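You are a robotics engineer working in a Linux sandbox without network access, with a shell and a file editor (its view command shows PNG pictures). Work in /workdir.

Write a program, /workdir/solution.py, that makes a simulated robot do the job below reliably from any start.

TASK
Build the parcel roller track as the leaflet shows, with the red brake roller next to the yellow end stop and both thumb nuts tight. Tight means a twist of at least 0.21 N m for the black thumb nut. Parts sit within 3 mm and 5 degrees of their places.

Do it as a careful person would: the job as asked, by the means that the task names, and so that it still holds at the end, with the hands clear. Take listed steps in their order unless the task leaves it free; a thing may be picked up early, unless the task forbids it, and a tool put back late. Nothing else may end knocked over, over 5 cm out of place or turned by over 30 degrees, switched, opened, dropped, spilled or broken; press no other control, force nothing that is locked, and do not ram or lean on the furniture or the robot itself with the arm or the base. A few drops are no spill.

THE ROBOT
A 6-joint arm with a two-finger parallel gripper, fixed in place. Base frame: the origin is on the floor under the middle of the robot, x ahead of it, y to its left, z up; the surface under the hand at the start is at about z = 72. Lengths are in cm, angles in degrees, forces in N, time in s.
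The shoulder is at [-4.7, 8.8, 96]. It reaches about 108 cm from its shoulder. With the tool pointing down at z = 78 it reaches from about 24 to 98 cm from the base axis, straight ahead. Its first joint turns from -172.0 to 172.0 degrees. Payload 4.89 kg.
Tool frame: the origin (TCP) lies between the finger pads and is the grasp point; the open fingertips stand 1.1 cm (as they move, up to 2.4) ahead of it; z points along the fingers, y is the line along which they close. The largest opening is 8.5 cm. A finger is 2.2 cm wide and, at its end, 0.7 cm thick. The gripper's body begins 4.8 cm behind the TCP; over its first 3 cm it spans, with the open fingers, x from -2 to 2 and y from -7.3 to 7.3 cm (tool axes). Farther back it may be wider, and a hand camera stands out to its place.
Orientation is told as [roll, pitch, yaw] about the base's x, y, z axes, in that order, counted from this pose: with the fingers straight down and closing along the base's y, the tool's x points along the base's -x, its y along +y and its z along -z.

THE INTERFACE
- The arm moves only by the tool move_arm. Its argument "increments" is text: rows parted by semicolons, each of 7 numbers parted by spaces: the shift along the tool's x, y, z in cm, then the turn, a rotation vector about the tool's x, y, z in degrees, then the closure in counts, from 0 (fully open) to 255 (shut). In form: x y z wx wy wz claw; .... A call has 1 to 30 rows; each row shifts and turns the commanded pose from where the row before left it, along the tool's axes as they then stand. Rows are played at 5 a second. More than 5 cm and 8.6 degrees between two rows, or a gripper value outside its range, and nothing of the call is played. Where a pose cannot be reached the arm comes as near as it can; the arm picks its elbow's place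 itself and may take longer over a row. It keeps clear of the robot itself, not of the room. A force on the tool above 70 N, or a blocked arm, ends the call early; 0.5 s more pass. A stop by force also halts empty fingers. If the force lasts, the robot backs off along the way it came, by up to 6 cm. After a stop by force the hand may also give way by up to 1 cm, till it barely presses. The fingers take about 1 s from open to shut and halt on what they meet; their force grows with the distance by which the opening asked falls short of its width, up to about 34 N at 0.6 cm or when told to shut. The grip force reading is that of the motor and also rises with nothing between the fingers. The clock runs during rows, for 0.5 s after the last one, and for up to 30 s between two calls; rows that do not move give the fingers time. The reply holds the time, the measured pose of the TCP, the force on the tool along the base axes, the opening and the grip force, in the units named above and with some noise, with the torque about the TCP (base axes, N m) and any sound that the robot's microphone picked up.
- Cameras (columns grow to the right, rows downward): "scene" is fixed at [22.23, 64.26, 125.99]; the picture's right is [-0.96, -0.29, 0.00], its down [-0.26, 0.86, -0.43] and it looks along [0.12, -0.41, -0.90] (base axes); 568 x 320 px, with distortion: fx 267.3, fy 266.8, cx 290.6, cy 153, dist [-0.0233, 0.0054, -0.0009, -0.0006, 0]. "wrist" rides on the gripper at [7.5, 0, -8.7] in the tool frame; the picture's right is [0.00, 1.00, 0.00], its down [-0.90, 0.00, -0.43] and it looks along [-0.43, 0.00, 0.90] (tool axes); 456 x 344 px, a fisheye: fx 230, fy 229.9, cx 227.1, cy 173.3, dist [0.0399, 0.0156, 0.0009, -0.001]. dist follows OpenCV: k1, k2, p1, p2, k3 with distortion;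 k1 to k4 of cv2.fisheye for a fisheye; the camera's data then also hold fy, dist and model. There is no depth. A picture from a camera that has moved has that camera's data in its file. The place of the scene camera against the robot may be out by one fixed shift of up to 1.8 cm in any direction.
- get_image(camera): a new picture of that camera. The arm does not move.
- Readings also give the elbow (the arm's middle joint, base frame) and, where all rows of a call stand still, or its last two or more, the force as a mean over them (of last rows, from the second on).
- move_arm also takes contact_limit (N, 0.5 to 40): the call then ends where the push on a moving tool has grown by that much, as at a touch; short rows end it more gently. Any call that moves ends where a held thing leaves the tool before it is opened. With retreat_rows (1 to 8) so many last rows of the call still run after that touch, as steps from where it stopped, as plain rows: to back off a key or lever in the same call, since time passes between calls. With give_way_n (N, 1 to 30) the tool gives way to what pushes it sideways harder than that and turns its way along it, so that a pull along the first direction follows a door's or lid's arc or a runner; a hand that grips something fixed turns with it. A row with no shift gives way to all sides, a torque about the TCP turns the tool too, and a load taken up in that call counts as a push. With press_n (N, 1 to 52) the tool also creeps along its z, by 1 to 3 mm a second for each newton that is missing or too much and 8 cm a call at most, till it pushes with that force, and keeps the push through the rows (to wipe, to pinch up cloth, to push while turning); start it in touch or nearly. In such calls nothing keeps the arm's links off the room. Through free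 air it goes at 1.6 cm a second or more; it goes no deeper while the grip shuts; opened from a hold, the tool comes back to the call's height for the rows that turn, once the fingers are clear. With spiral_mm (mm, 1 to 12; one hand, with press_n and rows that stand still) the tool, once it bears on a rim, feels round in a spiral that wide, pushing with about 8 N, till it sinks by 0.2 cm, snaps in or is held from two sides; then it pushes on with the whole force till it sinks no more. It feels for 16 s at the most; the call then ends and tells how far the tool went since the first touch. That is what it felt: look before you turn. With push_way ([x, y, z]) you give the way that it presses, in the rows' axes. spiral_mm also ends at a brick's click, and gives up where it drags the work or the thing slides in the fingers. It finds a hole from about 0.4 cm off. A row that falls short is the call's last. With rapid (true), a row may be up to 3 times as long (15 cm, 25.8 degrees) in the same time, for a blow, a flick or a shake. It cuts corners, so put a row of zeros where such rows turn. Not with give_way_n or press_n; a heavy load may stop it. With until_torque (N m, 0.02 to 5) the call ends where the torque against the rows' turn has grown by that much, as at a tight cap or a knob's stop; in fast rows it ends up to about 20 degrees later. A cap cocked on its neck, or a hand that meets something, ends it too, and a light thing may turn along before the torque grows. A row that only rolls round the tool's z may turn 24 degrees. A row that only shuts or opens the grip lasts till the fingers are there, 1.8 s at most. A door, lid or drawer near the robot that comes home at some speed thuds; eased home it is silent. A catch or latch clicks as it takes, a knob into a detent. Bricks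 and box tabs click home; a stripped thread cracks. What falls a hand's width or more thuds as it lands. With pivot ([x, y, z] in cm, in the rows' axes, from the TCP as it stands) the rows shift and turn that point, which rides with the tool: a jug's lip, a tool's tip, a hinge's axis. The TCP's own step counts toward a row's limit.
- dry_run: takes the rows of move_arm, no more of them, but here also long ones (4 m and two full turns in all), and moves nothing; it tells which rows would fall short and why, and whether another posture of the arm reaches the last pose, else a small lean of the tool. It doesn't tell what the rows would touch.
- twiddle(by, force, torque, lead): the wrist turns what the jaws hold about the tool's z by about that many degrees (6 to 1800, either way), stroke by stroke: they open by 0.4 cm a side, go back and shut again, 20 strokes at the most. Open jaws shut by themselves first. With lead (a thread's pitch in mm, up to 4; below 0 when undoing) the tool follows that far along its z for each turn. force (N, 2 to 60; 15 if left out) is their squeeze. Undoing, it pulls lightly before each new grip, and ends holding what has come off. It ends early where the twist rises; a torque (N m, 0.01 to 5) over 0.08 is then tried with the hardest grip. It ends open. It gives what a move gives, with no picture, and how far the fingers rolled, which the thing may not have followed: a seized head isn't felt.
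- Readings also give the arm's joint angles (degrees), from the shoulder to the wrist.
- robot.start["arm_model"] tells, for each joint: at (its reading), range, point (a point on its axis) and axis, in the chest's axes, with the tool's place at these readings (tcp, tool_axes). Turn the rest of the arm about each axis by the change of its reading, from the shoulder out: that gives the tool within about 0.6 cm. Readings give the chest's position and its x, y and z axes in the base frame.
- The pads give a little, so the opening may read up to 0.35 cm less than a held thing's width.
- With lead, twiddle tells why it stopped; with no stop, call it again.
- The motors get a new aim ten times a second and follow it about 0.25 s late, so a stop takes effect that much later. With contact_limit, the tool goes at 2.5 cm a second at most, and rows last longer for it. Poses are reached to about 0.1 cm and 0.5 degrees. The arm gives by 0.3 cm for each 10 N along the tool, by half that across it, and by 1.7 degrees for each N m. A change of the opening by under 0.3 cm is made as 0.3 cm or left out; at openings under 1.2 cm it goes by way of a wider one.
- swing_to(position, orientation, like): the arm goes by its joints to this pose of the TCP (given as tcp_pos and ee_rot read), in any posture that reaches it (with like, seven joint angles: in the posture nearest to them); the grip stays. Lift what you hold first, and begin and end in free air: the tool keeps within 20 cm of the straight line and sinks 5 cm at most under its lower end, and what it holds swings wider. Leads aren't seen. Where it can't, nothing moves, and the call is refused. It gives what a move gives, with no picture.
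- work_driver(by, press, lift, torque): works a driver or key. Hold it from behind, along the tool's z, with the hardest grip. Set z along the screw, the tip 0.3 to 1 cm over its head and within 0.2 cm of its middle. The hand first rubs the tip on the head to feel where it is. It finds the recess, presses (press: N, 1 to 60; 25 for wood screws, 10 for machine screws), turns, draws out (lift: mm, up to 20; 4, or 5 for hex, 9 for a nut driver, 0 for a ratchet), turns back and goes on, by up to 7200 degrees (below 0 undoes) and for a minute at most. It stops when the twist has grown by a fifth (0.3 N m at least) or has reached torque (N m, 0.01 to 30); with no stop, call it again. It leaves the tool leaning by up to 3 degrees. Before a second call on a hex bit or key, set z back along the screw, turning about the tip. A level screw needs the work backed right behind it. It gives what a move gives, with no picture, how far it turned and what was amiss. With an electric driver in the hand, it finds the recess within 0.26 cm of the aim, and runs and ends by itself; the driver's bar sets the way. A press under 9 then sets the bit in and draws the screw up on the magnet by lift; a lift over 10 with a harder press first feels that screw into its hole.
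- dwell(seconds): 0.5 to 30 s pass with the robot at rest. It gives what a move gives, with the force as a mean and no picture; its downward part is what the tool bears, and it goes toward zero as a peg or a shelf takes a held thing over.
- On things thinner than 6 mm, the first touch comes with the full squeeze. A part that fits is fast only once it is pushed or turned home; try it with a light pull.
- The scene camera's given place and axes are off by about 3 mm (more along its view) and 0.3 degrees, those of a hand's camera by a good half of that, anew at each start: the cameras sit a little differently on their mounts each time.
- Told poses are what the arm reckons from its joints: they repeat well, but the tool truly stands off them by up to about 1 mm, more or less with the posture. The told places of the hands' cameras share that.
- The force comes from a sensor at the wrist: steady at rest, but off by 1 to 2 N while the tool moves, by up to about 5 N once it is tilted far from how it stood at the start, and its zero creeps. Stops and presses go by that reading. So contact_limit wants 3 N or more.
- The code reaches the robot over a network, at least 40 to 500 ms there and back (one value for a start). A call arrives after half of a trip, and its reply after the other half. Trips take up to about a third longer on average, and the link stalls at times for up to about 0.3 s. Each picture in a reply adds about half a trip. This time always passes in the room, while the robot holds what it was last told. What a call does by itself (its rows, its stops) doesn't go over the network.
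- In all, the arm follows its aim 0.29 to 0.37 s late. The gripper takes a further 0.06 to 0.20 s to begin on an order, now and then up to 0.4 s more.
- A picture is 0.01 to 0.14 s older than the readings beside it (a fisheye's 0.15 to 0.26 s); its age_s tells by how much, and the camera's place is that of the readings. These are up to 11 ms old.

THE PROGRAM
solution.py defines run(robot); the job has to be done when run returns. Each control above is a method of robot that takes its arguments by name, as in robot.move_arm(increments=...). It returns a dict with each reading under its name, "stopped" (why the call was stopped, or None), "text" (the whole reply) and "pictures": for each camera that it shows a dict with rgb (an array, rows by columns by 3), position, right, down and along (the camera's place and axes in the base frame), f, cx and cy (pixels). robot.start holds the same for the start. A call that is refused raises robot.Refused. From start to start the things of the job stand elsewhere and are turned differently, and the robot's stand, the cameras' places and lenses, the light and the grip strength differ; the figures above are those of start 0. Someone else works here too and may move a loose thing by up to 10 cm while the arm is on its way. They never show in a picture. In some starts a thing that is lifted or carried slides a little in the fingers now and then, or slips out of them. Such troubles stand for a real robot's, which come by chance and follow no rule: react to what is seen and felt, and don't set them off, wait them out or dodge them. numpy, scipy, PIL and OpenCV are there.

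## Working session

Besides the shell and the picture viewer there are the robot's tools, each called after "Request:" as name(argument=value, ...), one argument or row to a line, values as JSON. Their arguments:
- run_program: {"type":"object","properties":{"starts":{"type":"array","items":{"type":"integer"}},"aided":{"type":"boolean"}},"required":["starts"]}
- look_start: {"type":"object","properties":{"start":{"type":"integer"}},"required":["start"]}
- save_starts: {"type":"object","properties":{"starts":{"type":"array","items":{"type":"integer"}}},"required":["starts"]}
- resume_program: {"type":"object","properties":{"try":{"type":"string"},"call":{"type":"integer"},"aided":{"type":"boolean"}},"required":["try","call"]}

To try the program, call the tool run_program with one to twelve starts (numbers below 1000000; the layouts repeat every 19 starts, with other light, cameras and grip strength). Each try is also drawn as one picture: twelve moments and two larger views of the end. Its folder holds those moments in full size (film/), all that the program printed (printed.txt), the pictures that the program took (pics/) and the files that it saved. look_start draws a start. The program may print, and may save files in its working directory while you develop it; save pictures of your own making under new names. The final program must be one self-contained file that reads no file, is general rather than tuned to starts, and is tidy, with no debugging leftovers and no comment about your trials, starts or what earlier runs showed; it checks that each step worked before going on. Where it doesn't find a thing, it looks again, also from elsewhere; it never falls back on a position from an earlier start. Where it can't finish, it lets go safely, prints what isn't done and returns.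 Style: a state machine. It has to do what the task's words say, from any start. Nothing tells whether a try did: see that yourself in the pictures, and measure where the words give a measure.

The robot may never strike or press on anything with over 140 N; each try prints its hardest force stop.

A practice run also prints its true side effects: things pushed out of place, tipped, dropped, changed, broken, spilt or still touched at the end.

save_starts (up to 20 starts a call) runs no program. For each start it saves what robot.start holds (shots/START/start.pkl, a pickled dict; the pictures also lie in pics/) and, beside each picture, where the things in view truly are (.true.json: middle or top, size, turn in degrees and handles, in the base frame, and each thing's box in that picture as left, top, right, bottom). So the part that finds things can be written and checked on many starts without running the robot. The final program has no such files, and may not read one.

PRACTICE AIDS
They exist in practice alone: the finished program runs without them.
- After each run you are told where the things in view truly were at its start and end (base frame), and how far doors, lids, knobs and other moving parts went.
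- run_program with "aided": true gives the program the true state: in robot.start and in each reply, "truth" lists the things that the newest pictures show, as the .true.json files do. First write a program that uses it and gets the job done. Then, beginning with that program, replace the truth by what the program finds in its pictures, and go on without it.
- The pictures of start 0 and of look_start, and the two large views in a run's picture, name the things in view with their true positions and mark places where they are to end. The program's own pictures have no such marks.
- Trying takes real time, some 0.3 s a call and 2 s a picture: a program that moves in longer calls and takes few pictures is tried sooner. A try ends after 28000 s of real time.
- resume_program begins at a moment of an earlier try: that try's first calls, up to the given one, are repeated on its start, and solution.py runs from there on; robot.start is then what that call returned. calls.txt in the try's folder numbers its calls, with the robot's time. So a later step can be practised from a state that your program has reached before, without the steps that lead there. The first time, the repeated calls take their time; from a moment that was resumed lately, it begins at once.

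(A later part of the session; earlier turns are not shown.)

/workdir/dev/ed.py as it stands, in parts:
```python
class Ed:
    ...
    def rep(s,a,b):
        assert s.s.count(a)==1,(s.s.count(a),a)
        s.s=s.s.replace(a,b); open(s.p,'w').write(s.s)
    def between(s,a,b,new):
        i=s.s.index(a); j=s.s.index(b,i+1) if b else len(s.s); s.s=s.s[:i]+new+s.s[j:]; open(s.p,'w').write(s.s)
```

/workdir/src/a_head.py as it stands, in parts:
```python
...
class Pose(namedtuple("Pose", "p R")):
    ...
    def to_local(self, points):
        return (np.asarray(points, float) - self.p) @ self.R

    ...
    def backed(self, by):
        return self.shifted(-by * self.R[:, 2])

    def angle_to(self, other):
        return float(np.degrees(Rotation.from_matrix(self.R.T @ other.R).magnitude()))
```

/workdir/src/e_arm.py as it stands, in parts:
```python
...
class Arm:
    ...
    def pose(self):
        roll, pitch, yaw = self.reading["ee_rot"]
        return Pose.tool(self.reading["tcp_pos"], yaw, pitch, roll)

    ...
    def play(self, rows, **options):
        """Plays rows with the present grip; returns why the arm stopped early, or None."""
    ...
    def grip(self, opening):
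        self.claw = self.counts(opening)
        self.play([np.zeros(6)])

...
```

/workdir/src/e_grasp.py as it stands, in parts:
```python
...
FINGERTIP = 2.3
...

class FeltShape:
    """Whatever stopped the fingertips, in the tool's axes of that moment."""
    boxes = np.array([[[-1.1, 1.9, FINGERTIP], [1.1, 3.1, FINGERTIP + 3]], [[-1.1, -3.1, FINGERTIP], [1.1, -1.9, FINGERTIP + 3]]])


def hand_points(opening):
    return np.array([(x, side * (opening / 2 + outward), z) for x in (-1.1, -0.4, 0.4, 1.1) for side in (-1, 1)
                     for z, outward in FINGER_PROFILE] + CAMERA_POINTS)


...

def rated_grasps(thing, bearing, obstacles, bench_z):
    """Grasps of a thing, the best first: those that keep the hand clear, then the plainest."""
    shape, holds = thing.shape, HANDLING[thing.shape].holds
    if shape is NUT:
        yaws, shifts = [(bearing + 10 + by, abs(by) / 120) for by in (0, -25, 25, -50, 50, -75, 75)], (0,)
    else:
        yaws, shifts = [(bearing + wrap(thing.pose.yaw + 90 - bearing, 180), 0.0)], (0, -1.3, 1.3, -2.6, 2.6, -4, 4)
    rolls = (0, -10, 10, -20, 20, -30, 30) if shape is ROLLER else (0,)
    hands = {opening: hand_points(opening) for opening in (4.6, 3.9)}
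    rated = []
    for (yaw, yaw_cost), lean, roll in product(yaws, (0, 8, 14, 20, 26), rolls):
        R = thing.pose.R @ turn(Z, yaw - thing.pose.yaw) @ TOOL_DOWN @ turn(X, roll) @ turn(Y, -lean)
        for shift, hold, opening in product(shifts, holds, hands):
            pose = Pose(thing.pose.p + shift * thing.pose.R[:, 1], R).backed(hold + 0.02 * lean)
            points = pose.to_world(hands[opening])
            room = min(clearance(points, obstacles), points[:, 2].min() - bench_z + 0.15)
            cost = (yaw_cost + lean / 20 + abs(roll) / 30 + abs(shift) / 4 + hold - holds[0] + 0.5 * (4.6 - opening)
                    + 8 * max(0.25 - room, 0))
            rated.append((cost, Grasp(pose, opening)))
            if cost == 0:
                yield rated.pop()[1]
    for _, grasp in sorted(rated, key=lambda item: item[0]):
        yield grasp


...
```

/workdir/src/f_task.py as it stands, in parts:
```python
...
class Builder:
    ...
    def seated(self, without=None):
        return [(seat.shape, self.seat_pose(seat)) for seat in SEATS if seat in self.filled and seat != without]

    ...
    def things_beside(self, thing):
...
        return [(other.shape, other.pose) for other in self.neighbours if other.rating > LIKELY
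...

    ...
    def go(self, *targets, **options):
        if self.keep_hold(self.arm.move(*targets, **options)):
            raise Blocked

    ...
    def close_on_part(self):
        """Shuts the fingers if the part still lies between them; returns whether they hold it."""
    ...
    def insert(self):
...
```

```bash
cd /workdir && cat src/f_task.py
```

```text
# ---------------------------------------------------------------- the job

Seat = namedtuple("Seat", "name shape place")
SEATS = ([Seat(STEEL_ROLLER, ROLLER, (x, 0.0, 3.8)) for x in reversed(SLOTS[:4])]
         + [Seat(BRAKE_ROLLER, ROLLER, (SLOTS[4], 0.0, 3.8)), Seat(END_STOP, STOP, tuple(STOP_PLACE))]
         + [Seat(THUMB_NUT, NUT, (STUD_X, y, 8.6)) for y in (-STUD_Y, STUD_Y)])

# Heights of the TCP over the bench.
TRAVEL_HEIGHT, SURVEY_HEIGHT, OVERVIEW_HEIGHT = 15.0, 20.0, 29.0
# The height of a carried roller's middle where it need not pass the studs.
OVER_ROLLERS = 8.4
# Places to look for parts from, in the frame's axes; a look takes in SURVEY_RADIUS round its place.
LOOKOUTS = list(product((-48, -32, -14, 6, 26, 40), (0, -16, 12)))
SURVEY_RADIUS = 20.0
# Views of the frame from all sides: the TCP's place in the frame's axes, the hand's turn and its lean.
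CALIBRATION_VIEWS = (((0, 0, 21), 0, 0), ((0, 0, 14), 0, -22), ((0, 0, 15), -90, 0), ((0, 0, 15), -180, 0), ((-6, 0, 14), -90, 20))
PART_SUPPORT = 0.4
RELEASE_OPENING, TOPPLE_ANGLE = 4.1, 55.0
THREAD_PITCH_MM, TIGHT_TORQUE, NUT_TRAVEL = 1.25, 0.35, 0.7
MAX_TRIES, MAX_STEPS = 10, 300

State = Enum("State", "FIND_FRAME CALIBRATE CHOOSE FIND_PART PICK CARRY INSERT CHECK TIGHTEN TURN_OVER PUT_BACK INSPECT DONE GIVE_UP")


class Slipped(Exception):
    """The part has left the fingers."""


class Blocked(Exception):
    """The arm stopped short on a way that should have been free."""


class Builder:
    """The state machine: each state is the method of its name and returns the next state."""

    def __init__(self, robot):
        self.robot, self.arm = robot, Arm(robot)
        self.mount = self.white = self.frame = None
        self.filled, self.tight, self.tries = set(), set(), Counter()
        self.seat = None
        self.part, self.views = None, []
        self.held, self.misses = None, 0
        self.last_seen, self.neighbours, self.felt, self.ruled_out = {}, [], [], []

    def step(self, state):
        try:
            return getattr(self, state.name.lower())()
        except Slipped:
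            self.held = None
            self.last_seen[self.seat.shape] = self.arm.pose.p
            return State.CHOOSE
        except (Blocked, self.robot.Refused):
            self.arm.resync()
            self.arm.move(self.arm.aim.shifted(2 * Z), step=1, contact_limit=20)
            if self.mount is None:
                return State.FIND_FRAME
            return State.PUT_BACK if self.held else State.CHOOSE

    # ---- what is known

    @property
    def bench_z(self):
        return self.frame.p[2] if self.frame else BENCH_Z

    def seat_pose(self, seat):
        return self.frame @ Pose.upright(seat.place)

    def seated(self, without=None):
        return [(seat.shape, self.seat_pose(seat)) for seat in SEATS if seat in self.filled and seat != without]

    def in_hand(self):
        return [(self.part.shape, self.arm.pose @ self.held)] if self.held else []

    def things_beside(self, thing):
        """The other loose things (shape, pose) of the last survey."""
        return [(other.shape, other.pose) for other in self.neighbours if other.rating > LIKELY
                and not (other.name == thing.name and overlap(thing.shape, other.pose, thing.pose))]

    def seat_of(self, thing):
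        """The seat for things of its name that this one sits in, if any."""
        offsets = {seat: np.abs(self.frame.to_local(thing.pose.p) - seat.place) for seat in SEATS
                   if (seat.name, seat.shape) == (thing.name, thing.shape)}
        return next((seat for seat in offsets if (offsets[seat] < HANDLING[seat.shape].slack).all()), None)

    def unfinished(self):
        return [seat for seat in SEATS if seat not in (self.tight if seat.shape is NUT else self.filled)]

    def reopen(self, seat):
        """Notes that the seat's part isn't in it, and is to be looked for from there."""
        self.filled.discard(seat)
        self.tight.discard(seat)
        self.last_seen[seat.shape] = self.seat_pose(seat).p

    # ---- moving

    def facing(self, point, yaw):
        """The yaw, or its opposite, that has the camera on the robot's side of the hand."""
        bearing = self.arm.bearing(point)
        return bearing + wrap(yaw - bearing, 180)

    def within_reach(self, *poses):
        """The poses, moved together towards the middle of the arm's reach until it gets to them all."""
        for _ in range(30):
            if all(map(self.arm.reaches, poses)):
                break
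            middle = np.mean([pose.p for pose in poses], axis=0) * [1, 1, 0]
            poses = [pose.shifted(2 * unit(middle) * np.sign(60 - np.linalg.norm(middle))) for pose in poses]
        return poses

    def keep_hold(self, stopped):
        if self.held and ("left the tool" in (stopped or "") or self.arm.opening < HANDLING[self.part.shape].width - 0.6):
            raise Slipped
        return stopped

    def go(self, *targets, **options):
        if self.keep_hold(self.arm.move(*targets, **options)):
            raise Blocked

    def lower(self, target, step, force):
        """Goes to the target or to the first touch; returns whether it touched."""
        return bool(self.keep_hold(self.arm.move(target, step=step, contact_limit=force)))

    def travel(self, target, opening=None):
        """Up, across and gently down to a pose in free air, ready for a picture."""
        start, safe = self.arm.aim, self.bench_z + TRAVEL_HEIGHT
        near = np.linalg.norm((target.p - start.p)[:2]) < 1 and start.angle_to(target) < 6
        if not near and start.p[2] < max(safe, target.p[2]) - 0.3:
            self.go(start.at_height(safe) if start.p[2] < safe else start, step=3, rest=0)
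        if opening:
            self.arm.claw = self.arm.counts(opening)
        if target.p[2] >= safe or (near and target.p[2] >= start.p[2]):
            return self.go(target, step=3.5, rest=3)
        if not near:
            self.go(target.at_height(safe), step=3.5, rest=0)
        self.go(target, step=1, rest=3, contact_limit=12)

    def let_go(self):
        self.held = None
        self.arm.grip(RELEASE_OPENING)
        self.go(self.arm.aim.shifted(6 * Z), step=2, rest=3)

    def tool_for(self, part_pose):
        """Where the tool is when the held part lies level there, lengthwise like that pose."""
        yaw = self.facing(part_pose.p, part_pose.yaw + 90) - 90
        return Pose.upright(part_pose.p, yaw) @ self.held.inverse()

    def bring_over(self, goal):
        """Lifts the held part and takes it, low and along the frame's middle line, to above the goal."""
        shape, part = self.part.shape, self.arm.aim @ self.held
        start, end = self.frame.to_local(part.p), self.frame.to_local(goal.p)
        tips = self.frame.to_local(np.vstack([pose.to_world([-shape.half * Y, shape.half * Y]) for pose in (part, goal)]))
        height = HANDLING[shape].over_studs if tips[:, 0].max() > SLOTS[-1] + 2 else OVER_ROLLERS
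        z = self.bench_z + max(height, end[2] + 2.5)
        if part.p[2] < z - 0.3:
            self.go(self.arm.aim.shifted(min(2.5, z - part.p[2]) * Z), step=1, rest=0, contact_limit=20)
        way = [Pose.upright(part.p, part.yaw).at_height(z) @ self.held.inverse()]
        if shape is not NUT and abs(start[0] - end[0]) > 3:
            corner = [start[0], end[1], 0] if abs(end[1]) < abs(start[1]) else [end[0], start[1], 0]
            way.append(self.tool_for(Pose(self.frame.to_world(corner), self.frame.R).at_height(z)))
        self.go(*filter(self.arm.reaches, way), self.tool_for(goal.at_height(z)), step=3, rest=3)

    # ---- looking

    def look(self):
        return View(self.robot.get_image(camera="wrist")["pictures"]["wrist"], self.arm.opening, self.mount, self.white)

    def survey(self, centre):
        """Two views of a place on the bench, from side by side."""
        above = Pose.tool(centre, self.facing(centre, self.frame.yaw + 90)).at_height(self.bench_z + SURVEY_HEIGHT)
        views = []
        poses = self.within_reach(*[above @ Pose.upright([-1, side * 6.5, 0]) for side in (-1, 1)])
        for pose in sorted(poses, key=lambda pose: np.linalg.norm(pose.p - self.arm.aim.p)):
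            self.travel(pose, FULL_OPENING)
            views.append(self.look())
        return views

    def look_over(self, seat):
        """A close view of a seat, with the open fingers straight over it."""
        place = self.seat_pose(seat).p
        self.travel(Pose.tool(place + 6.5 * Z, self.facing(place, self.frame.yaw + 90)), 4.6)
        return [self.look()]

    def frame_with(self, pose):
        """The frame's shape as far as it is built, and the things that hide parts of it at this pose."""
        shape = FRAME_WITH_STOP if any(seat.shape is STOP for seat in self.filled) else FRAME
        others = [(seat.shape, pose @ Pose.upright(seat.place)) for seat in self.filled if seat.shape is not STOP]
        return shape, others + self.in_hand()

    def fit_frame(self, views, guess):
        shape, others = self.frame_with(guess)
        spread = LEVEL_ANY_HEIGHT if self.mount is None else LEVEL
        pose = fit_shape(views, shape, guess, spread, others, reaches=(7, 5, 4, 3, 2, 2)).pose
        return Thing("frame", shape, pose, rate(views, shape, pose, others))

    def track_frame(self, views):
        """Whether the frame still stands about where it stood; views from over it follow a small shift."""
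        shape, others = self.frame_with(self.frame)
        rating = rate(views, shape, self.frame, others)
        if rating > SURE or sum(len(visible_outline(view, shape, self.frame, others)[0]) for view in views) < 60:
            return True
        guesses = [self.frame] + [self.frame.shifted(side * by * axis)
                                  for by in (0.5, *range(1, 11)) for side in (-1, 1) for axis in self.frame.R.T[:2]]
        seen = max((self.fit_frame(views, guess) for guess in guesses), key=lambda thing: thing.rating)
        if seen.rating < max(rating + 0.12, DOUBTFUL):
            return rating > DOUBTFUL
        if np.linalg.norm(seen.pose.p - self.frame.p) > 1.5:
            return False
        if np.abs(self.frame.to_local(np.mean([view.eye for view in views], axis=0))[:2]).max() < RAIL_END + 2:
            self.frame = seen.pose
        return True

    def measure_hold(self, view):
        """Sees how the part lies in the fingers, in which it may have slid."""
        shape, tool = self.part.shape, self.arm.pose
        if shape is NUT:
            moves, spread = product([0], (0, 0.5, -0.4), [0]), (0.05, 0.08 + 0.1 * self.misses, 0.4, 0.5, 0.5, 0.0)
        else:
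            moves, spread = product((0, -0.3, 0.3), (0, 0.5, -0.4, 1.0), (0, -5, 5)), (0.05, 0.4, 0.4, 1.5, 0.0, 0.3)
        starts = [tool @ Pose(self.held.p + [x, 0, z], turn(Y, pitch) @ self.held.R) for x, z, pitch in moves]
        fit = best_fit([view], shape, starts, spread)
        if fit.support > PART_SUPPORT:
            self.held = squeezed(tool, fit.pose)

    def seen_in(self, views, seat):
        """The part in a seat, or None if the views don't show it sitting there."""
        pose, others = self.seat_pose(seat), self.seated(without=seat)
        if seat.shape is NUT:
            moves, spread = np.outer((0, 0.5, 1), NUT_TRAVEL * Z), (0.05, 0.05, 0.3, 0.0, 0.0, 0.0)
        else:
            moves, spread = np.outer((0, -0.25, 0.25), pose.R[:, 1]), (0.1, 0.2, 0.1, 0.5, 0.0, 0.5)
        fit = best_fit(views, seat.shape, map(pose.shifted, moves), spread, others, reaches=(4, 3, 2, 2))
        thing = identify(views, seat.shape, fit.pose, others)
        return thing if thing.rating > DOUBTFUL and self.seat_of(thing) == seat else None

    def frame_guesses(self):
        """Where the frame may be: where it last was, then by its colour from one viewpoint after another."""
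        if self.frame:
            yield self.frame
        for bearing in (None, 60, 25, -10):
            if bearing is not None:
                self.travel(Pose.tool(turn(Z, bearing) @ [55, 0, BENCH_Z + OVERVIEW_HEIGHT], bearing))
            views = [View(self.robot.get_image(camera="scene")["pictures"]["scene"]), self.look()]
            for _, pose in guess_frame(views, self.bench_z * Z, 105, 1.0, 2, self.filled):
                yield pose

    def lookouts(self):
        """Where to look for the part: where its like was last seen, then in widening circles from there."""
        supply = self.frame.to_world([-32 if self.seat.shape is ROLLER else 26, 0, 0])
        x, y, _ = self.frame.to_local(self.last_seen.get(self.seat.shape, supply))
        others = sorted(LOOKOUTS, key=lambda place: np.hypot(place[0] - x, 2 * (place[1] - y)))
        first = (x, np.clip(y, -25, 12))
        return [self.frame.to_world([*place, 0]) for place in [first] + [p for p in others if np.hypot(*np.subtract(p, first)) > 5]]

    def plan_grasp(self, thing):
        """The best grasp that the arm can reach and lift from, or None."""
        obstacles = [(FRAME, self.frame)] + [(shape, pose) for shape, pose in self.seated() + self.things_beside(thing) + self.felt
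                                             if np.linalg.norm(pose.p - thing.pose.p) < 20]
        for grasp in rated_grasps(thing, self.arm.bearing(thing.pose.p), obstacles, self.bench_z):
            if self.arm.reaches(grasp.pose) and self.arm.reaches(grasp.pose.at_height(self.bench_z + TRAVEL_HEIGHT)):
                return grasp
        return None

    def look_closely(self, thing, views):
        """Looks at a thing from just over its grasp, and makes it the part to fetch if it is really there."""
        grasp = self.plan_grasp(thing)
        if grasp is None:
            return False
        self.travel(grasp.pose.backed(5), grasp.opening)
        view = self.look()
        self.views = views + [view]
        heights = thing.pose.p[2] + np.arange(-1.2, 1.3, 0.2)
        shape, pose = settle(self.views, thing.shape, thing.pose, views[0].eye, 0.6, heights)
        self.part = identify([view], shape, pose, self.seated() + [(FRAME, self.frame)])
        return self.part.name == thing.name and self.part.rating > DOUBTFUL

    # ---- the states

    def find_frame(self):
        for guess in self.frame_guesses():
            height = SURVEY_HEIGHT if guess is self.frame else OVERVIEW_HEIGHT
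            self.travel(*self.within_reach(Pose.tool(guess.p + height * Z, self.facing(guess.p, guess.yaw + 90))))
            views = [self.look()]
            seen = max((self.fit_frame(views, pose) for _, pose in guess_frame(views, guess.p, 12, 0.5, 4, self.filled)),
                       key=lambda thing: thing.rating)
            if seen.rating > LIKELY:
                self.frame = seen.pose
                return State.CALIBRATE if self.mount is None else State.CARRY if self.held else State.CHOOSE
        return State.GIVE_UP

    def calibrate(self):
        """Works out the frame's exact pose, and with it how the camera sits on the hand."""
        yaw, views = self.facing(self.frame.p, self.frame.yaw + 90), []
        for place, turned, lean in CALIBRATION_VIEWS:
            self.travel(*self.within_reach(Pose.tool(self.frame.to_world(place), yaw + turned, lean)))
            views.append(self.look())
        fit = fit_shape(views, FRAME, self.frame, LEVEL_ANY_HEIGHT, reaches=(8, 6, 5, 4, 3, 2, 2, 1.5), mount=np.zeros(6))
        if rate(views, FRAME, fit.pose) < LIKELY or min(rate([view], FRAME, fit.pose) for view in views) < DOUBTFUL:
            return State.FIND_FRAME
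        self.frame, self.mount, self.white = fit.pose, fit.mount, np.median([view.white for view in views], axis=0)
        return State.CHOOSE

    def choose(self):
        if not self.unfinished():
            return State.INSPECT
        self.seat = self.unfinished()[0]
        self.tries[self.seat] += 1
        if self.tries[self.seat] > MAX_TRIES:
            return State.GIVE_UP
        return State.TIGHTEN if self.seat in self.filled else State.FIND_PART

    def find_part(self):
        shape = self.seat.shape
        for centre in self.lookouts():
            views = self.survey(centre)
            if not self.track_frame(views):
                return State.FIND_FRAME
            self.neighbours = [thing for kind in ((STOP, NUT) if shape is STOP else (shape,))
                               for thing in find_things(views, kind, centre, SURVEY_RADIUS, self.seated())]
            wanted = [thing for thing in self.neighbours if thing.name == self.seat.name
                      and not any(np.linalg.norm(thing.pose.p - place) < 1 for place in self.ruled_out)]
            for thing in sorted(wanted, key=self.priority)[:3]:
                if self.look_closely(thing, views):
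                    if not self.seat_of(self.part):
                        return State.PICK
                    self.filled.add(self.seat_of(self.part))
                    self.last_seen.pop(shape, None)
                    return State.CHOOSE
                self.ruled_out.append(thing.pose.p)
                if thing.rating > LIKELY:
                    self.last_seen[shape] = thing.pose.p
                    return State.CHOOSE
        self.ruled_out = []
        self.tries[self.seat] += MAX_TRIES // 3
        return State.CHOOSE

    def priority(self, thing):
        """Clearly seen things come first; of those, what lies on top of others or nearest to the frame."""
        place = self.frame.to_local(thing.pose.p)
        return max(LIKELY - thing.rating, 0), np.hypot(place[0], place[1]) - 15 * max(place[2] - 3.3, 0)

    def pick(self):
        grasp = self.plan_grasp(self.part)
        self.last_seen[self.seat.shape] = self.part.pose.p
        if grasp is None:
            return State.CHOOSE
        self.travel(grasp.pose.backed(4), grasp.opening)
        if self.lower(grasp.pose, step=0.8, force=6):
            self.felt.append((FeltShape, self.arm.pose))
            self.go(self.arm.aim.backed(0.3))
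        self.arm.play([np.zeros(6)])
        if self.arm.pose.to_local(self.part.pose.p)[2] < FINGERTIP - 0.2 and self.close_on_part():
            self.felt, self.ruled_out, self.misses = [], [], 0
            rest = self.things_beside(self.part)
            self.last_seen = {shape: np.mean([pose.p for other, pose in rest if other is shape], axis=0) for shape, _ in rest}
            return State.CARRY
        self.arm.grip(grasp.opening)
        self.go(self.arm.aim.backed(4), step=2)
        return State.CHOOSE

    def close_on_part(self):
        """Shuts the fingers if the part still lies between them; returns whether they hold it."""
        shape, view = self.part.shape, self.look()
        pose = fit_shape(self.views + [view], shape, self.part.pose, ANY_POSE[shape], reaches=(3, 2, 2)).pose
        if fit_shape([view], shape, pose, np.full(6, 0.05), [(FRAME, self.frame)], reaches=(2,)).support < PART_SUPPORT:
            return False
        self.arm.grip(0)
        if abs(self.arm.opening - HANDLING[shape].width) < 0.35:
            self.held = squeezed(self.arm.pose, pose)
        return bool(self.held)

    def carry(self):
        if self.part.shape is TIPPED_STOP:
            return State.TURN_OVER
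        self.bring_over(self.seat_pose(self.seat))
        return State.INSERT

    def insert(self):
        view = self.look()
        self.measure_hold(view)
        if not self.track_frame([view]):
            return State.FIND_FRAME
        home, hover = self.tool_for(self.seat_pose(self.seat)), self.arm.aim.p[2]
        if self.keep_hold(self.arm.align(home.at_height(hover))):
            raise Blocked
        self.lower(self.arm.aim.at_height(home.p[2] - 0.6), step=0.3, force=5)
        for options in ({}, {"spiral_mm": 3}):
            if self.caught() and self.seat.shape is not ROLLER:
                self.keep_hold(self.arm.press(8, **options))
        if self.caught():
            self.measure_hold(self.look())
        if self.caught():
            self.misses += 1
            self.go(self.arm.aim.at_height(hover), step=1, rest=3)
            return State.CARRY if self.misses < 3 else State.PUT_BACK
        self.let_go()
        return State.CHECK

    def caught(self):
        """Whether the held part has stopped too high over its seat to be let go."""
        gap = (self.arm.pose @ self.held).p[2] - self.seat_pose(self.seat).p[2]
        return gap > HANDLING[self.seat.shape].let_go

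    def check(self):
        views = [self.look()]
        if self.track_frame(views) and self.seen_in(views, self.seat):
            self.filled.add(self.seat)
        else:
            self.reopen(self.seat)
        return State.CHOOSE

    def tighten(self):
        nut = self.see_nut()
        if nut is None:
            return State.CHOOSE
        grip = self.arm.aim.at_height(nut.pose.p[2] + 1.9).shifted((self.seat_pose(self.seat).p - self.arm.aim.p) * [1, 1, 0])
        self.arm.align(grip.at_height(self.arm.aim.p[2]))
        if self.lower(self.arm.aim.at_height(grip.p[2]), step=0.8, force=6):
            raise Blocked
        for _ in range(5):
            stopped = self.arm.twiddle(by=1800, force=15, torque=TIGHT_TORQUE, lead=THREAD_PITCH_MM)
            if stopped:
                break
        self.let_go()
        nut = self.see_nut()
        if nut and "torque" in (stopped or "") and nut.pose.p[2] - self.seat_pose(self.seat).p[2] < NUT_TRAVEL / 2:
            self.tight.add(self.seat)
        return State.CHOOSE

    def see_nut(self):
        """The nut on its stud; if it isn't there, it has to be looked for."""
        views = self.look_over(self.seat)
        nut = self.seen_in(views, self.seat) if self.track_frame(views) else None
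        if nut is None:
            self.reopen(self.seat)
        return nut

    def turn_over(self):
        """Leans a tipped stop past its balance across the rollers, so that it settles with its holes upright."""
        height = SEATS[0].place[2] + ROLLER_RADIUS + STOP_HALF[0]
        rest = self.frame @ Pose.upright([(SLOTS[1] + SLOTS[2]) / 2, 0, height], 90)
        self.bring_over(rest)
        self.measure_hold(self.look())
        part, towards_robot = self.arm.aim @ self.held, -np.sign(self.frame.to_local(np.zeros(3))[1])
        leaning = Pose(part.p, turn(self.frame.R[:, 0], towards_robot * TOPPLE_ANGLE) @ part.R)
        self.go(leaning @ self.held.inverse(), step=1)
        self.lower(leaning.at_height(rest.p[2]) @ self.held.inverse(), step=0.4, force=5)
        self.go(self.arm.aim.shifted(0.2 * Z))
        self.held, self.last_seen[STOP] = None, rest.p
        self.arm.grip(RELEASE_OPENING - 0.5)
        self.go(self.arm.aim.backed(6), step=0.8)
        return State.CHOOSE

    def put_back(self):
        """Sets the held part down where it was taken from."""
        self.misses += 1
        if self.misses < 6:
            self.bring_over(self.part.pose)
        self.lower(self.arm.aim.shifted((self.bench_z - (self.arm.aim @ self.held).p[2]) * Z), step=0.4, force=5)
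        self.last_seen[self.seat.shape] = self.arm.pose.p
        self.let_go()
        return State.CHOOSE

    def inspect(self):
        """Looks the whole track over; a part that it doesn't show in its seat gets a second, closer look."""
        views = self.survey(self.frame.p)
        if not self.track_frame(views):
            return State.FIND_FRAME
        for seat in SEATS:
            if not (self.seen_in(views, seat) or self.seen_in(self.look_over(seat), seat)):
                self.reopen(seat)
        self.travel(self.arm.aim.at_height(self.bench_z + SURVEY_HEIGHT))
        return State.CHOOSE if self.unfinished() else State.DONE

    def give_up(self):
        for _ in range(6):
            if self.held:
                self.step(State.PUT_BACK)
        self.arm.move(self.arm.aim.at_height(max(self.arm.aim.p[2], self.bench_z + SURVEY_HEIGHT)), step=2)
        left = Counter(f"{seat.name} to {'tighten' if seat in self.filled else 'fit'}" for seat in self.unfinished())
        print("Not done:", ", ".join(f"{count} x {task}" for task, count in left.items()) or "the last inspection")


def run(robot):
    builder, state = Builder(robot), State.FIND_FRAME
    for _ in range(MAX_STEPS):
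        state = builder.step(state)
        if state is State.DONE:
            print("Done: the track is built and both thumb nuts are tight.")
            return
        if state is State.GIVE_UP:
            break
    builder.give_up()
```

```bash
cd /workdir && cat dev/wrap.py dev/drop.py dev/ev.sh dev/ed.py dev/data.py; cat tmp/n1.py tmp/n2.py tmp/f2.py; ls runs | tr '\n' ' '
```

```text
# ---- development wrapper (not part of the final program)
import pickle as _pickle
_run = run
TAG = ['']; _truth = {}
_log = open('log.txt', 'w'); _print = print
def print(*a, **k):
    _print(*a, file=_log, flush=True)
    if str(a[0]).startswith(('Not done', 'Done')): _print(' '.join(map(str, a))[:110])
class _Spy:
    def __init__(s, robot):
        s.r = robot; s.start = robot.start; s.Refused = robot.Refused; s.n = 0; s.last = robot.start; s.k = 0
    def __getattr__(s, name):
        f = getattr(s.r, name)
        def call(**k):
            try: r = f(**k)
            except s.Refused as e:
                print('EVENT refused', e); raise
            s.n += 1
            if name == 'get_image':
                d = dict(r['pictures'][k['camera']]); d['truth'] = r.get('truth'); d['reading'] = {a: b for a, b in s.last.items() if a not in ('pictures', 'truth', 'arm_model')}; d['tag'] = TAG[0]; d['camera'] = k['camera']
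                _truth['t'] = r.get('truth') or []
                b = _truth.get('b'); d['mount'], d['white'], d['frame'] = b.mount, b.white, b.frame and tuple(b.frame)
                _pickle.dump(d, open('v%03d.pkl' % s.n, 'wb')); print('   [%d] pic %s' % (s.n, TAG[0]))
            elif name != 'dry_run':
                s.last = r
                known = ('t:','tcp_pos','ee_rot','contact_force','ft_torque','width','gripper_force','joint','elbow','chest','mean force')
                extra = [l[:160] for l in r['text'].split('\n') if not l.startswith(known)]
                print('   [%d] %s t=%s %s %s F%s T%s w%s' % (s.n, name[:4], r['t'], r['tcp_pos'], r['ee_rot'], r.get('mean force', r['contact_force']), r['ft_torque'], r['width']), {a: b for a, b in k.items() if a != 'increments'} or '', extra or '')
            return r
        return call
def _err(name, p):
    ts = [t for t in _truth.get('t', []) if t['name'].endswith(name.split()[-1])]
    if not ts: return ''
    t = min(ts, key=lambda t: np.linalg.norm(t['centre'] - p)); return 'err%s' % (p - t['centre']).round(1)
def _show(t):
    b = _truth['b']
    return t and '%s %.2f %s y%.0f t%.0f %s' % ('TIPPED' if t.shape is TIPPED_STOP else t.name[:5], t.rating, b.frame.to_local(t.pose.p).round(2), wrap(t.pose.yaw - b.frame.yaw, 180), angle_between(t.pose.R[:, 2], Z), _err(t.name, t.pose.p))
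def _after(owner, name, report):
    f = owner[name] if isinstance(owner, dict) else getattr(owner, name)
    def g(*a, **k):
        r = f(*a, **k); report(r, *a, **k); return r
    owner.__setitem__(name, g) if isinstance(owner, dict) else setattr(owner, name, g)
_last = {}
_after(globals(), 'fit_shape', lambda r, *a, **k: _last.update(fit=r))
_after(globals(), 'best_fit', lambda r, *a, **k: _last.update(best=r))
_after(globals(), 'identify', lambda r, *a, **k: _last.update(thing=r))
_after(globals(), 'find_things', lambda r, *a, **k: print('  FOUND', *['\n      ' + _show(t) for t in r]))
_after(Builder, 'fit_frame', lambda r, *a: _last.setdefault('frames', []).append(r.rating))
_after(Builder, 'track_frame', lambda r, b, v: print('  track' if r else 'EVENT frame lost', '%.2f' % rate(v, b.frame_with(b.frame)[0], b.frame, b.frame_with(b.frame)[1]), '%.2f' % max(_last.pop('frames', [-1])), b.frame.p.round(2), round(b.frame.yaw, 2)))
_after(Builder, 'find_frame', lambda r, b: print('  frames', np.round(_last.pop('frames', []), 2)))
_after(Builder, 'measure_hold', lambda r, b, v: print('  hold %.2f' % _last['best'].support, b.part.name[:5], b.held.p.round(2), 'pitch %.1f' % angle_between(b.held.R[:, 2], -Z), _err(b.part.name, (b.arm.pose @ b.held).p)))
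_after(Builder, 'seen_in', lambda r, b, v, s: print('  seen' if r else 'EVENT unseen', _show(_last['thing'])))
_after(Builder, 'look_closely', lambda r, b, t, v: print('  close' if r else 'EVENT unconfirmed', _show(b.part)))
_after(Builder, 'close_on_part', lambda r, b: print('  grip' if r else 'EVENT no grip', '%.2f' % _last['fit'].support, b.arm.opening))
_after(Builder, 'caught', lambda r, b: print('  gap %.2f' % ((b.arm.pose @ b.held).p[2] - b.seat_pose(b.seat).p[2])))
_after(Builder, 'plan_grasp', lambda r, b, t: print('  grasp', r and (r.pose.to_local(t.pose.p).round(2), r.pose.tool_angles().round(0), r.opening)))
_after(Builder, 'calibrate', lambda r, b: print('CAL', b.frame.p.round(2), round(b.frame.yaw, 2), b.mount is not None and (b.mount[:3].round(2), np.degrees(b.mount[3:]).round(2))))
_step = Builder.step
_USUAL = set('FIND_FRAME>CALIBRATE CALIBRATE>CHOOSE CHOOSE>FIND_PART FIND_PART>PICK PICK>CARRY CARRY>INSERT INSERT>CHECK CHECK>CHOOSE CHOOSE>TIGHTEN TIGHTEN>CHOOSE CHOOSE>INSPECT INSPECT>DONE'.split())
def _logged(b, state):
    _truth['b'] = b; TAG[0] = state.name + ' ' + (b.seat.name if b.seat else ''); print('STATE', TAG[0], b.seat and b.seat.place)
    r = _step(b, state)
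    if state.name + '>' + r.name not in _USUAL: print('EVENT', state.name + '>' + r.name, b.seat and b.seat.name, (b.arm.reading.get('stopped') or '')[:40])
    return r
Builder.step = _logged
def run(robot):
    _run(_Spy(robot))

# ---- forced drops (development only)
MAX_TRIES = 20
_DROPS = {STEEL_ROLLER: 1, BRAKE_ROLLER: 1, END_STOP: 3, THUMB_NUT: 3}
_play = Arm.play; _rng = {}
def _dropping(arm, rows, **options):
    b = _truth.get('b')
    if b and TAG[0].startswith('CARRY') and b.held and not options and len(rows) > 5 and _DROPS[b.seat.name] > 0:
        rng = _rng.setdefault('r', np.random.default_rng(int(abs(b.frame.p[0] * 1e4))))
        if b.seat.shape is not ROLLER or b.seat.name == BRAKE_ROLLER or rng.random() < 0.4:
            _DROPS[b.seat.name] -= 1
            k = int(rng.integers(0, min(len(rows) - 3, 26)))
            wide = arm.counts(arm.opening + 0.7)
            text = "; ".join(" ".join(f"{v:.4f}" for v in row) + f" {arm.claw if i < k else wide}" for i, row in enumerate(rows[:k + 4]))
            arm.reading = arm.robot.move_arm(increments=text); arm.claw = wide
            arm.reading = dict(arm.reading, stopped='forced: left the tool')
            return 'forced: left the tool'
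    return _play(arm, rows, **options)
Arm.play = _dropping
#!/bin/sh
for r in "$@"; do echo "== $r"; grep -E '^EVENT|^Not done|^Done' $r/log.txt | sed 's/^EVENT //; s/stopped in row //; s/: the held thing left.*/ SLIP/; s/forced: left the tool/DROP/; s/>CHOOSE//; s/steel roller/S/; s/red brake roller/R/; s/end stop/stop/; s/thumb nut/nut/; s/: the track is built.*//' | sed 's/^unconfirmed.*/unconf/' | uniq -c | sed 's/^ *1 //; s/^ *//' | cut -c1-75 | tr '\n' '|'; echo; done
class Ed:
    def __init__(s,p): s.p=p; s.s=open(p).read()
    def rep(s,a,b):
        assert s.s.count(a)==1,(s.s.count(a),a)
        s.s=s.s.replace(a,b); open(s.p,'w').write(s.s)
    def between(s,a,b,new):
        i=s.s.index(a); j=s.s.index(b,i+1) if b else len(s.s); s.s=s.s[:i]+new+s.s[j:]; open(s.p,'w').write(s.s)
import glob, pickle, re, os, sys, time
import numpy as np, cv2
def load_src(pattern='src/[a-e]_*.py', g=None):
    exec(compile(''.join(open(f).read() for f in sorted(glob.glob(pattern))),'solution','exec'), g)
def runs(pats=('runs/007*','runs/008*','runs/009*')):
    for r in sorted(sum([glob.glob(p) for p in pats],[]), key=lambda r:int(r.split('start')[1])):
        f=r+'/log.txt' if os.path.exists(r+'/log.txt') else r+'/printed.txt'
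        l=[l for l in open(f) if l.startswith('CAL')][0]
        v=[float(x) for x in re.findall(r'-?\d+\.?\d*',l.split('{')[0])]
        yield r, np.r_[v[6:9],np.radians(v[9:12])], v[:4]
def pics(r, tags=None):
    for f in sorted(glob.glob(r+'/v*.pkl')):
        d=pickle.load(open(f,'rb'))
        if tags is None or d['tag'].startswith(tags): d['file']=f; yield d
def montage(ims, cols, out, scale=1.0):
    ims=[cv2.resize(np.asarray(i,np.uint8),None,fx=scale,fy=scale,interpolation=cv2.INTER_AREA if scale<1 else cv2.INTER_CUBIC) for i in ims]
    h=max(i.shape[0] for i in ims); w=max(i.shape[1] for i in ims)
    M=np.zeros((h*((len(ims)+cols-1)//cols),w*cols,3),np.uint8)
    for k,i in enumerate(ims): M[k//cols*h:k//cols*h+i.shape[0],k%cols*w:k%cols*w+i.shape[1]]=i
    cv2.imwrite(out,M[...,::-1])
import sys; sys.path.insert(0,'dev'); from data import *
load_src(g=globals()); exec(os.environ.get('SET',''))
part=int(sys.argv[1]); r=['runs/016_start110','runs/016_start111'][part]
ds=list(pics(r,('FIND_PART thumb',))); n=0; i=0; tt=0
while i<len(ds)-1 and n<14:
    pair=ds[i:i+2]
    if min(d['reading']['width'] for d in pair)<8: i+=1; continue
    i+=2
    TT=list({tuple(t['centre']):t for d in pair for t in d['truth'] if t['name'].endswith('nut')}.values())
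    F=Pose(*pair[0]['frame'])
    views=[View(d,d['reading']['width'],d['mount'],d['white']) for d in pair]
    c=np.mean([d['reading']['tcp_pos'] for d in pair],0); c[2]=F.p[2]
    if not any(t['tilt']>45 and np.linalg.norm(t['centre']-c)<18 for t in TT): continue
    n+=1; t0=time.time(); g=find_things(views,NUT,c,20); tt+=time.time()-t0; out=[]
    for t in TT:
        if np.linalg.norm(t['centre']-c)>18: continue
        dd=[np.linalg.norm(p.pose.p-t['centre']) for p in g]+[9]; k=int(np.argmin(dd))
        out.append('%s:'%('T' if t['tilt']>45 else 'F')+('%s%.2f(%.1f) y%.0f'%('T' if g[k].shape is TIPPED_NUT else 'F',g[k].rating,dd[k],wrap(g[k].pose.yaw,180)) if dd[k]<2 else 'MISS'))
    fs=[p for p in g if min([np.linalg.norm(p.pose.p-t['centre']) for t in TT]+[9])>2]
    print(pair[0]['file'][-8:],' '.join(out),'|',*['%s%.2f%s'%('T' if p.shape is TIPPED_NUT else 'F',p.rating,F.to_local(p.pose.p).round(0).astype(int)) for p in fs[:3]])
print(tt/n)
import sys; sys.path.insert(0,'dev'); from data import *
load_src(g=globals())
ims=[]
for r,ks,yaw in (('110',(322,324,343,427,430,461),88),('111',(345,347,425,428,459,464),8)):
  ds=[d for d in pics('runs/016_start'+r,('FIND_PART thumb',)) if any(t['name'].endswith('nut') and t['tilt']>45 for t in d['truth'])]
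  dist=lambda d: np.linalg.norm([t for t in d['truth'] if t['name'].endswith('nut') and t['tilt']>45][0]['centre']-np.array(d['position']))
  ds=[d for d in ds if dist(d)<36]; ds.sort(key=dist)
  for d in [ds[int(k)] for k in np.linspace(0,len(ds)-1,6)]:
    v=View(d,d['reading']['width'],d['mount'],d['white'])
    t=[t for t in d['truth'] if t['name'].endswith('nut') and t['tilt']>45][0]
    pose=best_fit([v],TIPPED_NUT,[Pose.upright(t['centre'],yaw+a) for a in (-15,0,15)],(.1,.1,.03,0,0,10)).pose
    print(d['file'][-8:],round(dist(d)),t['centre'],t['yaw'],t['tilt'],t['size'],pose.p.round(2),round(pose.yaw),'%.2f %.2f'%(rate([v],TIPPED_NUT,pose),sharpness([v],TIPPED_NUT,pose)))
    e=find_edges(v,TIPPED_NUT,pose,(),2)
    im=cv2.resize(d['rgb'],None,fx=4,fy=4,interpolation=cv2.INTER_CUBIC)
    for p,f,a,o in zip(v.project(e.points),e.found,e.aligned,e.offsets):
        cv2.circle(im,tuple(int(x) for x in (p+0.5)*4),1,(0,255,0) if f and a and abs(o)<.9 else (255,0,0),-1)
    c=(v.project(pose.p)*4).astype(int)
    ims.append(im[max(c[1]-125,0):c[1]+125,max(c[0]-125,0):c[0]+125])
montage(ims,6,'tmp/m.png',1)
import sys; sys.path.insert(0,'dev'); from data import *
load_src(g=globals()); exec(os.environ.get('SET',''))
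kind=sys.argv[1]; shape={'roller':ROLLER,'stop':STOP,'nut':NUT}[kind]
def cases():
    for r in sorted(glob.glob('runs/013*')):
        ds=list(pics(r,('cradle' if kind=='roller' else 'tray',)))
        yield r[14:],ds,ds[0]['mount'],ds[0]['white'],Pose(*ds[0]['frame'])
    if len(sys.argv)>2:
      for r,m,F in runs(('runs/010*',)):
        ds=list(pics(r,{'roller':('lost steel','lost brake'),'stop':('lost stop',),'nut':('lost nut',)}[kind]))
        for k in range(0,len(ds),2): yield r[14:]+'.%d'%k,ds[k:k+2],m,None,Pose.upright(F[:3],F[3])
if __name__=='__main__':
  TR=[];FA=[];tt=0;part=os.environ.get('PART')
  for n,(name,ds,m,w,F) in enumerate(cases()):
    if part and n%2!=int(part): continue
    views=[View(d,d['reading']['width'],m,w) for d in ds]; t0=time.time()
    c=np.mean([v.eye-3.5*unit(v.axes[1]*[1,1,0])*-1 for v in views],0); c[2]=F.p[2]
    g=find_things(views,shape,c,20); tt+=time.time()-t0
    TT=list({tuple(t['centre']):t for d in ds for t in d['truth'] if t['name'].endswith(kind)}.values()); out=[]
    for t in TT:
        if np.linalg.norm(np.array(t['centre'])[:2]-c[:2])>17: continue
        dd=[np.linalg.norm(p.pose.p-t['centre']) for p in g]+[9]; k=int(np.argmin(dd))
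        out.append('%s%.2f%s'%('' if g[k].name[:3]==t['name'][:3] or kind!='roller' else 'NAME',g[k].rating,'(%.1f)'%dd[k] if dd[k]>.3 else '') if dd[k]<2 else 'MISS'); TR.append(g[k].rating if dd[k]<.6 else 0)
    fs=[p for p in g if min([np.linalg.norm(p.pose.p-t['centre']) for t in TT]+[9])>2]; FA+=[p.rating for p in fs]
    if not os.environ.get('Q'): print(name,' '.join(out),'|',*['%.2f%s'%(p.rating,F.to_local(p.pose.p).round(0).astype(int)) for p in fs[:3]])
  TR=np.array(TR); print('true',len(TR),'missed',(TR==0).sum(),np.percentile(TR[TR>0],[0,10,50]).round(2),'false',len(FA),np.sort(FA)[::-1][:6].round(2),'time %.0f'%tt)
002_start1 003_start0 004_start0 005_start0 006_start0 007_start1 007_start2 007_start3 008_start4 008_start5 008_start6 008_start7 009_start10 009_start11 009_start12 009_start13 009_start14 009_start15 009_start16 009_start17 009_start18 009_start8 009_start9 010_start19 010_start20 010_start21 010_start22 010_start23 010_start24 010_start26 010_start28 010_start29 010_start31 011_start0 012_start0 013_start38 013_start39 013_start40 013_start41 013_start42 013_start43 013_start44 013_start47 013_start49 013_start50 013_start51 013_start55 014_start13 014_start17 014_start3 014_start6 015_start101 015_start102 015_start103 015_start104 015_start105 015_start106 015_start107 015_start108 016_start109 016_start110 016_start111 016_start112 
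```

```bash
cd /workdir && python3 - <<'E'
import sys; sys.path.insert(0,'dev')
from ed import Ed
e=Ed('src/e_grasp.py')
e.between('class FeltShape:','def hand_points','')
e.rep('''def rated_grasps(thing, bearing, obstacles, bench_z):
    """Grasps of a thing, the best first: those that keep the hand clear, then the plainest."""''',
'''def rated_grasps(thing, bearing, obstacles, bench_z, failed):
    """Grasps of a thing, the best first: those that keep the hand clear, differ from failed ones, and are plainest."""''')
e.rep('''            cost = (yaw_cost + lean / 20 + abs(roll) / 30 + abs(shift) / 4 + hold - holds[0] + 0.5 * (4.6 - opening)
                    + 8 * max(0.25 - room, 0))
''','''            repeat = sum(max(1 - np.linalg.norm(pose.p - old.p) / 2.5 - pose.angle_to(old) / 30, 0) for old in failed)
            cost = (yaw_cost + lean / 20 + abs(roll) / 30 + abs(shift) / 4 + hold - holds[0] + 0.5 * (4.6 - opening)
                    + 8 * max(0.25 - room, 0) + 2 * repeat)
''')
e=Ed('src/f_task.py')
e.rep("self.last_seen, self.neighbours, self.felt, self.ruled_out = {}, [], [], []","self.last_seen, self.neighbours, self.failed_grasps, self.ruled_out = {}, [], [], []")
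e.rep('''self.seated() + self.things_beside(thing) + self.felt
''','''self.seated() + self.things_beside(thing)
''')
e.rep("obstacles, self.bench_z):","obstacles, self.bench_z, self.failed_grasps):")
e.rep('''            self.felt.append((FeltShape, self.arm.pose))
            self.go(self.arm.aim.backed(0.3))
        self.arm.play([np.zeros(6)])
        if self.arm.pose.to_local(self.part.pose.p)[2] < FINGERTIP - 0.2 and self.close_on_part():
            self.felt, self.ruled_out, self.misses = [], [], 0
''','''            self.go(self.arm.aim.backed(0.15))
        self.arm.play([np.zeros(6)])
        depth, planned = (pose.to_local(self.part.pose.p)[2] for pose in (self.arm.pose, grasp.pose))
        if depth < max(FINGERTIP - 0.2, planned + 0.3) and self.close_on_part():
            self.failed_grasps, self.ruled_out, self.misses = [], [], 0
''')
e.rep('''        self.arm.grip(grasp.opening)
        self.go(self.arm.aim.backed(4), step=2)
''','''        self.failed_grasps.append(grasp.pose)
        self.arm.grip(grasp.opening)
        self.go(self.arm.aim.backed(4), step=2)
''')
E
OMP_NUM_THREADS=1 python3 tmp/n2.py | cut -c1-150
```

```text
v348.pkl 16 [66.9, 45.8, 73.8] 0.0 90 [2.9, 2.9, 1.6] [66.83 45.9  73.8 ] 92 0.32 0.10
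v690.pkl 27 [67.0, 46.1, 73.9] -1.0 90 [2.9, 2.9, 1.6] [66.97 46.11 73.9 ] 93 0.42 0.13
v429.pkl 29 [67.0, 46.1, 73.9] -1.0 90 [2.9, 2.9, 1.6] [66.97 46.08 73.9 ] 89 0.65 0.29
v696.pkl 30 [67.0, 46.1, 73.9] -1.0 90 [2.9, 2.9, 1.6] [66.97 46.15 73.9 ] 97 0.41 0.30
v540.pkl 32 [67.0, 46.1, 73.9] -1.0 90 [2.9, 2.9, 1.6] [66.93 46.18 73.9 ] 91 0.45 0.20
v727.pkl 36 [67.0, 46.1, 73.9] -1.0 90 [2.9, 2.9, 1.6] [67.  46.1 73.9] 73 0.33 0.00
v378.pkl 15 [74.6, 60.8, 73.8] -79.0 90 [2.9, 2.9, 1.6] [74.58 60.84 73.8 ] 14 0.40 0.20
v451.pkl 28 [74.6, 60.8, 73.8] -79.0 90 [2.9, 2.9, 1.6] [74.61 60.8  73.8 ] 2 0.25 0.16
v517.pkl 30 [74.6, 60.8, 73.8] -79.0 90 [2.9, 2.9, 1.6] [74.63 60.81 73.8 ] 8 0.52 0.32
v521.pkl 33 [74.6, 60.8, 73.8] -79.0 90 [2.9, 2.9, 1.6] [74.65 60.83 73.8 ] 19 0.62 0.32
v553.pkl 35 [74.6, 60.8, 73.8] -79.0 90 [2.9, 2.9, 1.6] [74.6  60.77 73.8 ] -2 0.37 0.28
v347.pkl 36 [74.5, 60.8, 73.8] -81.0 90 [2.9, 2.9, 1.6] [74.62 60.86 73.81] 5 0.46 0.26
```

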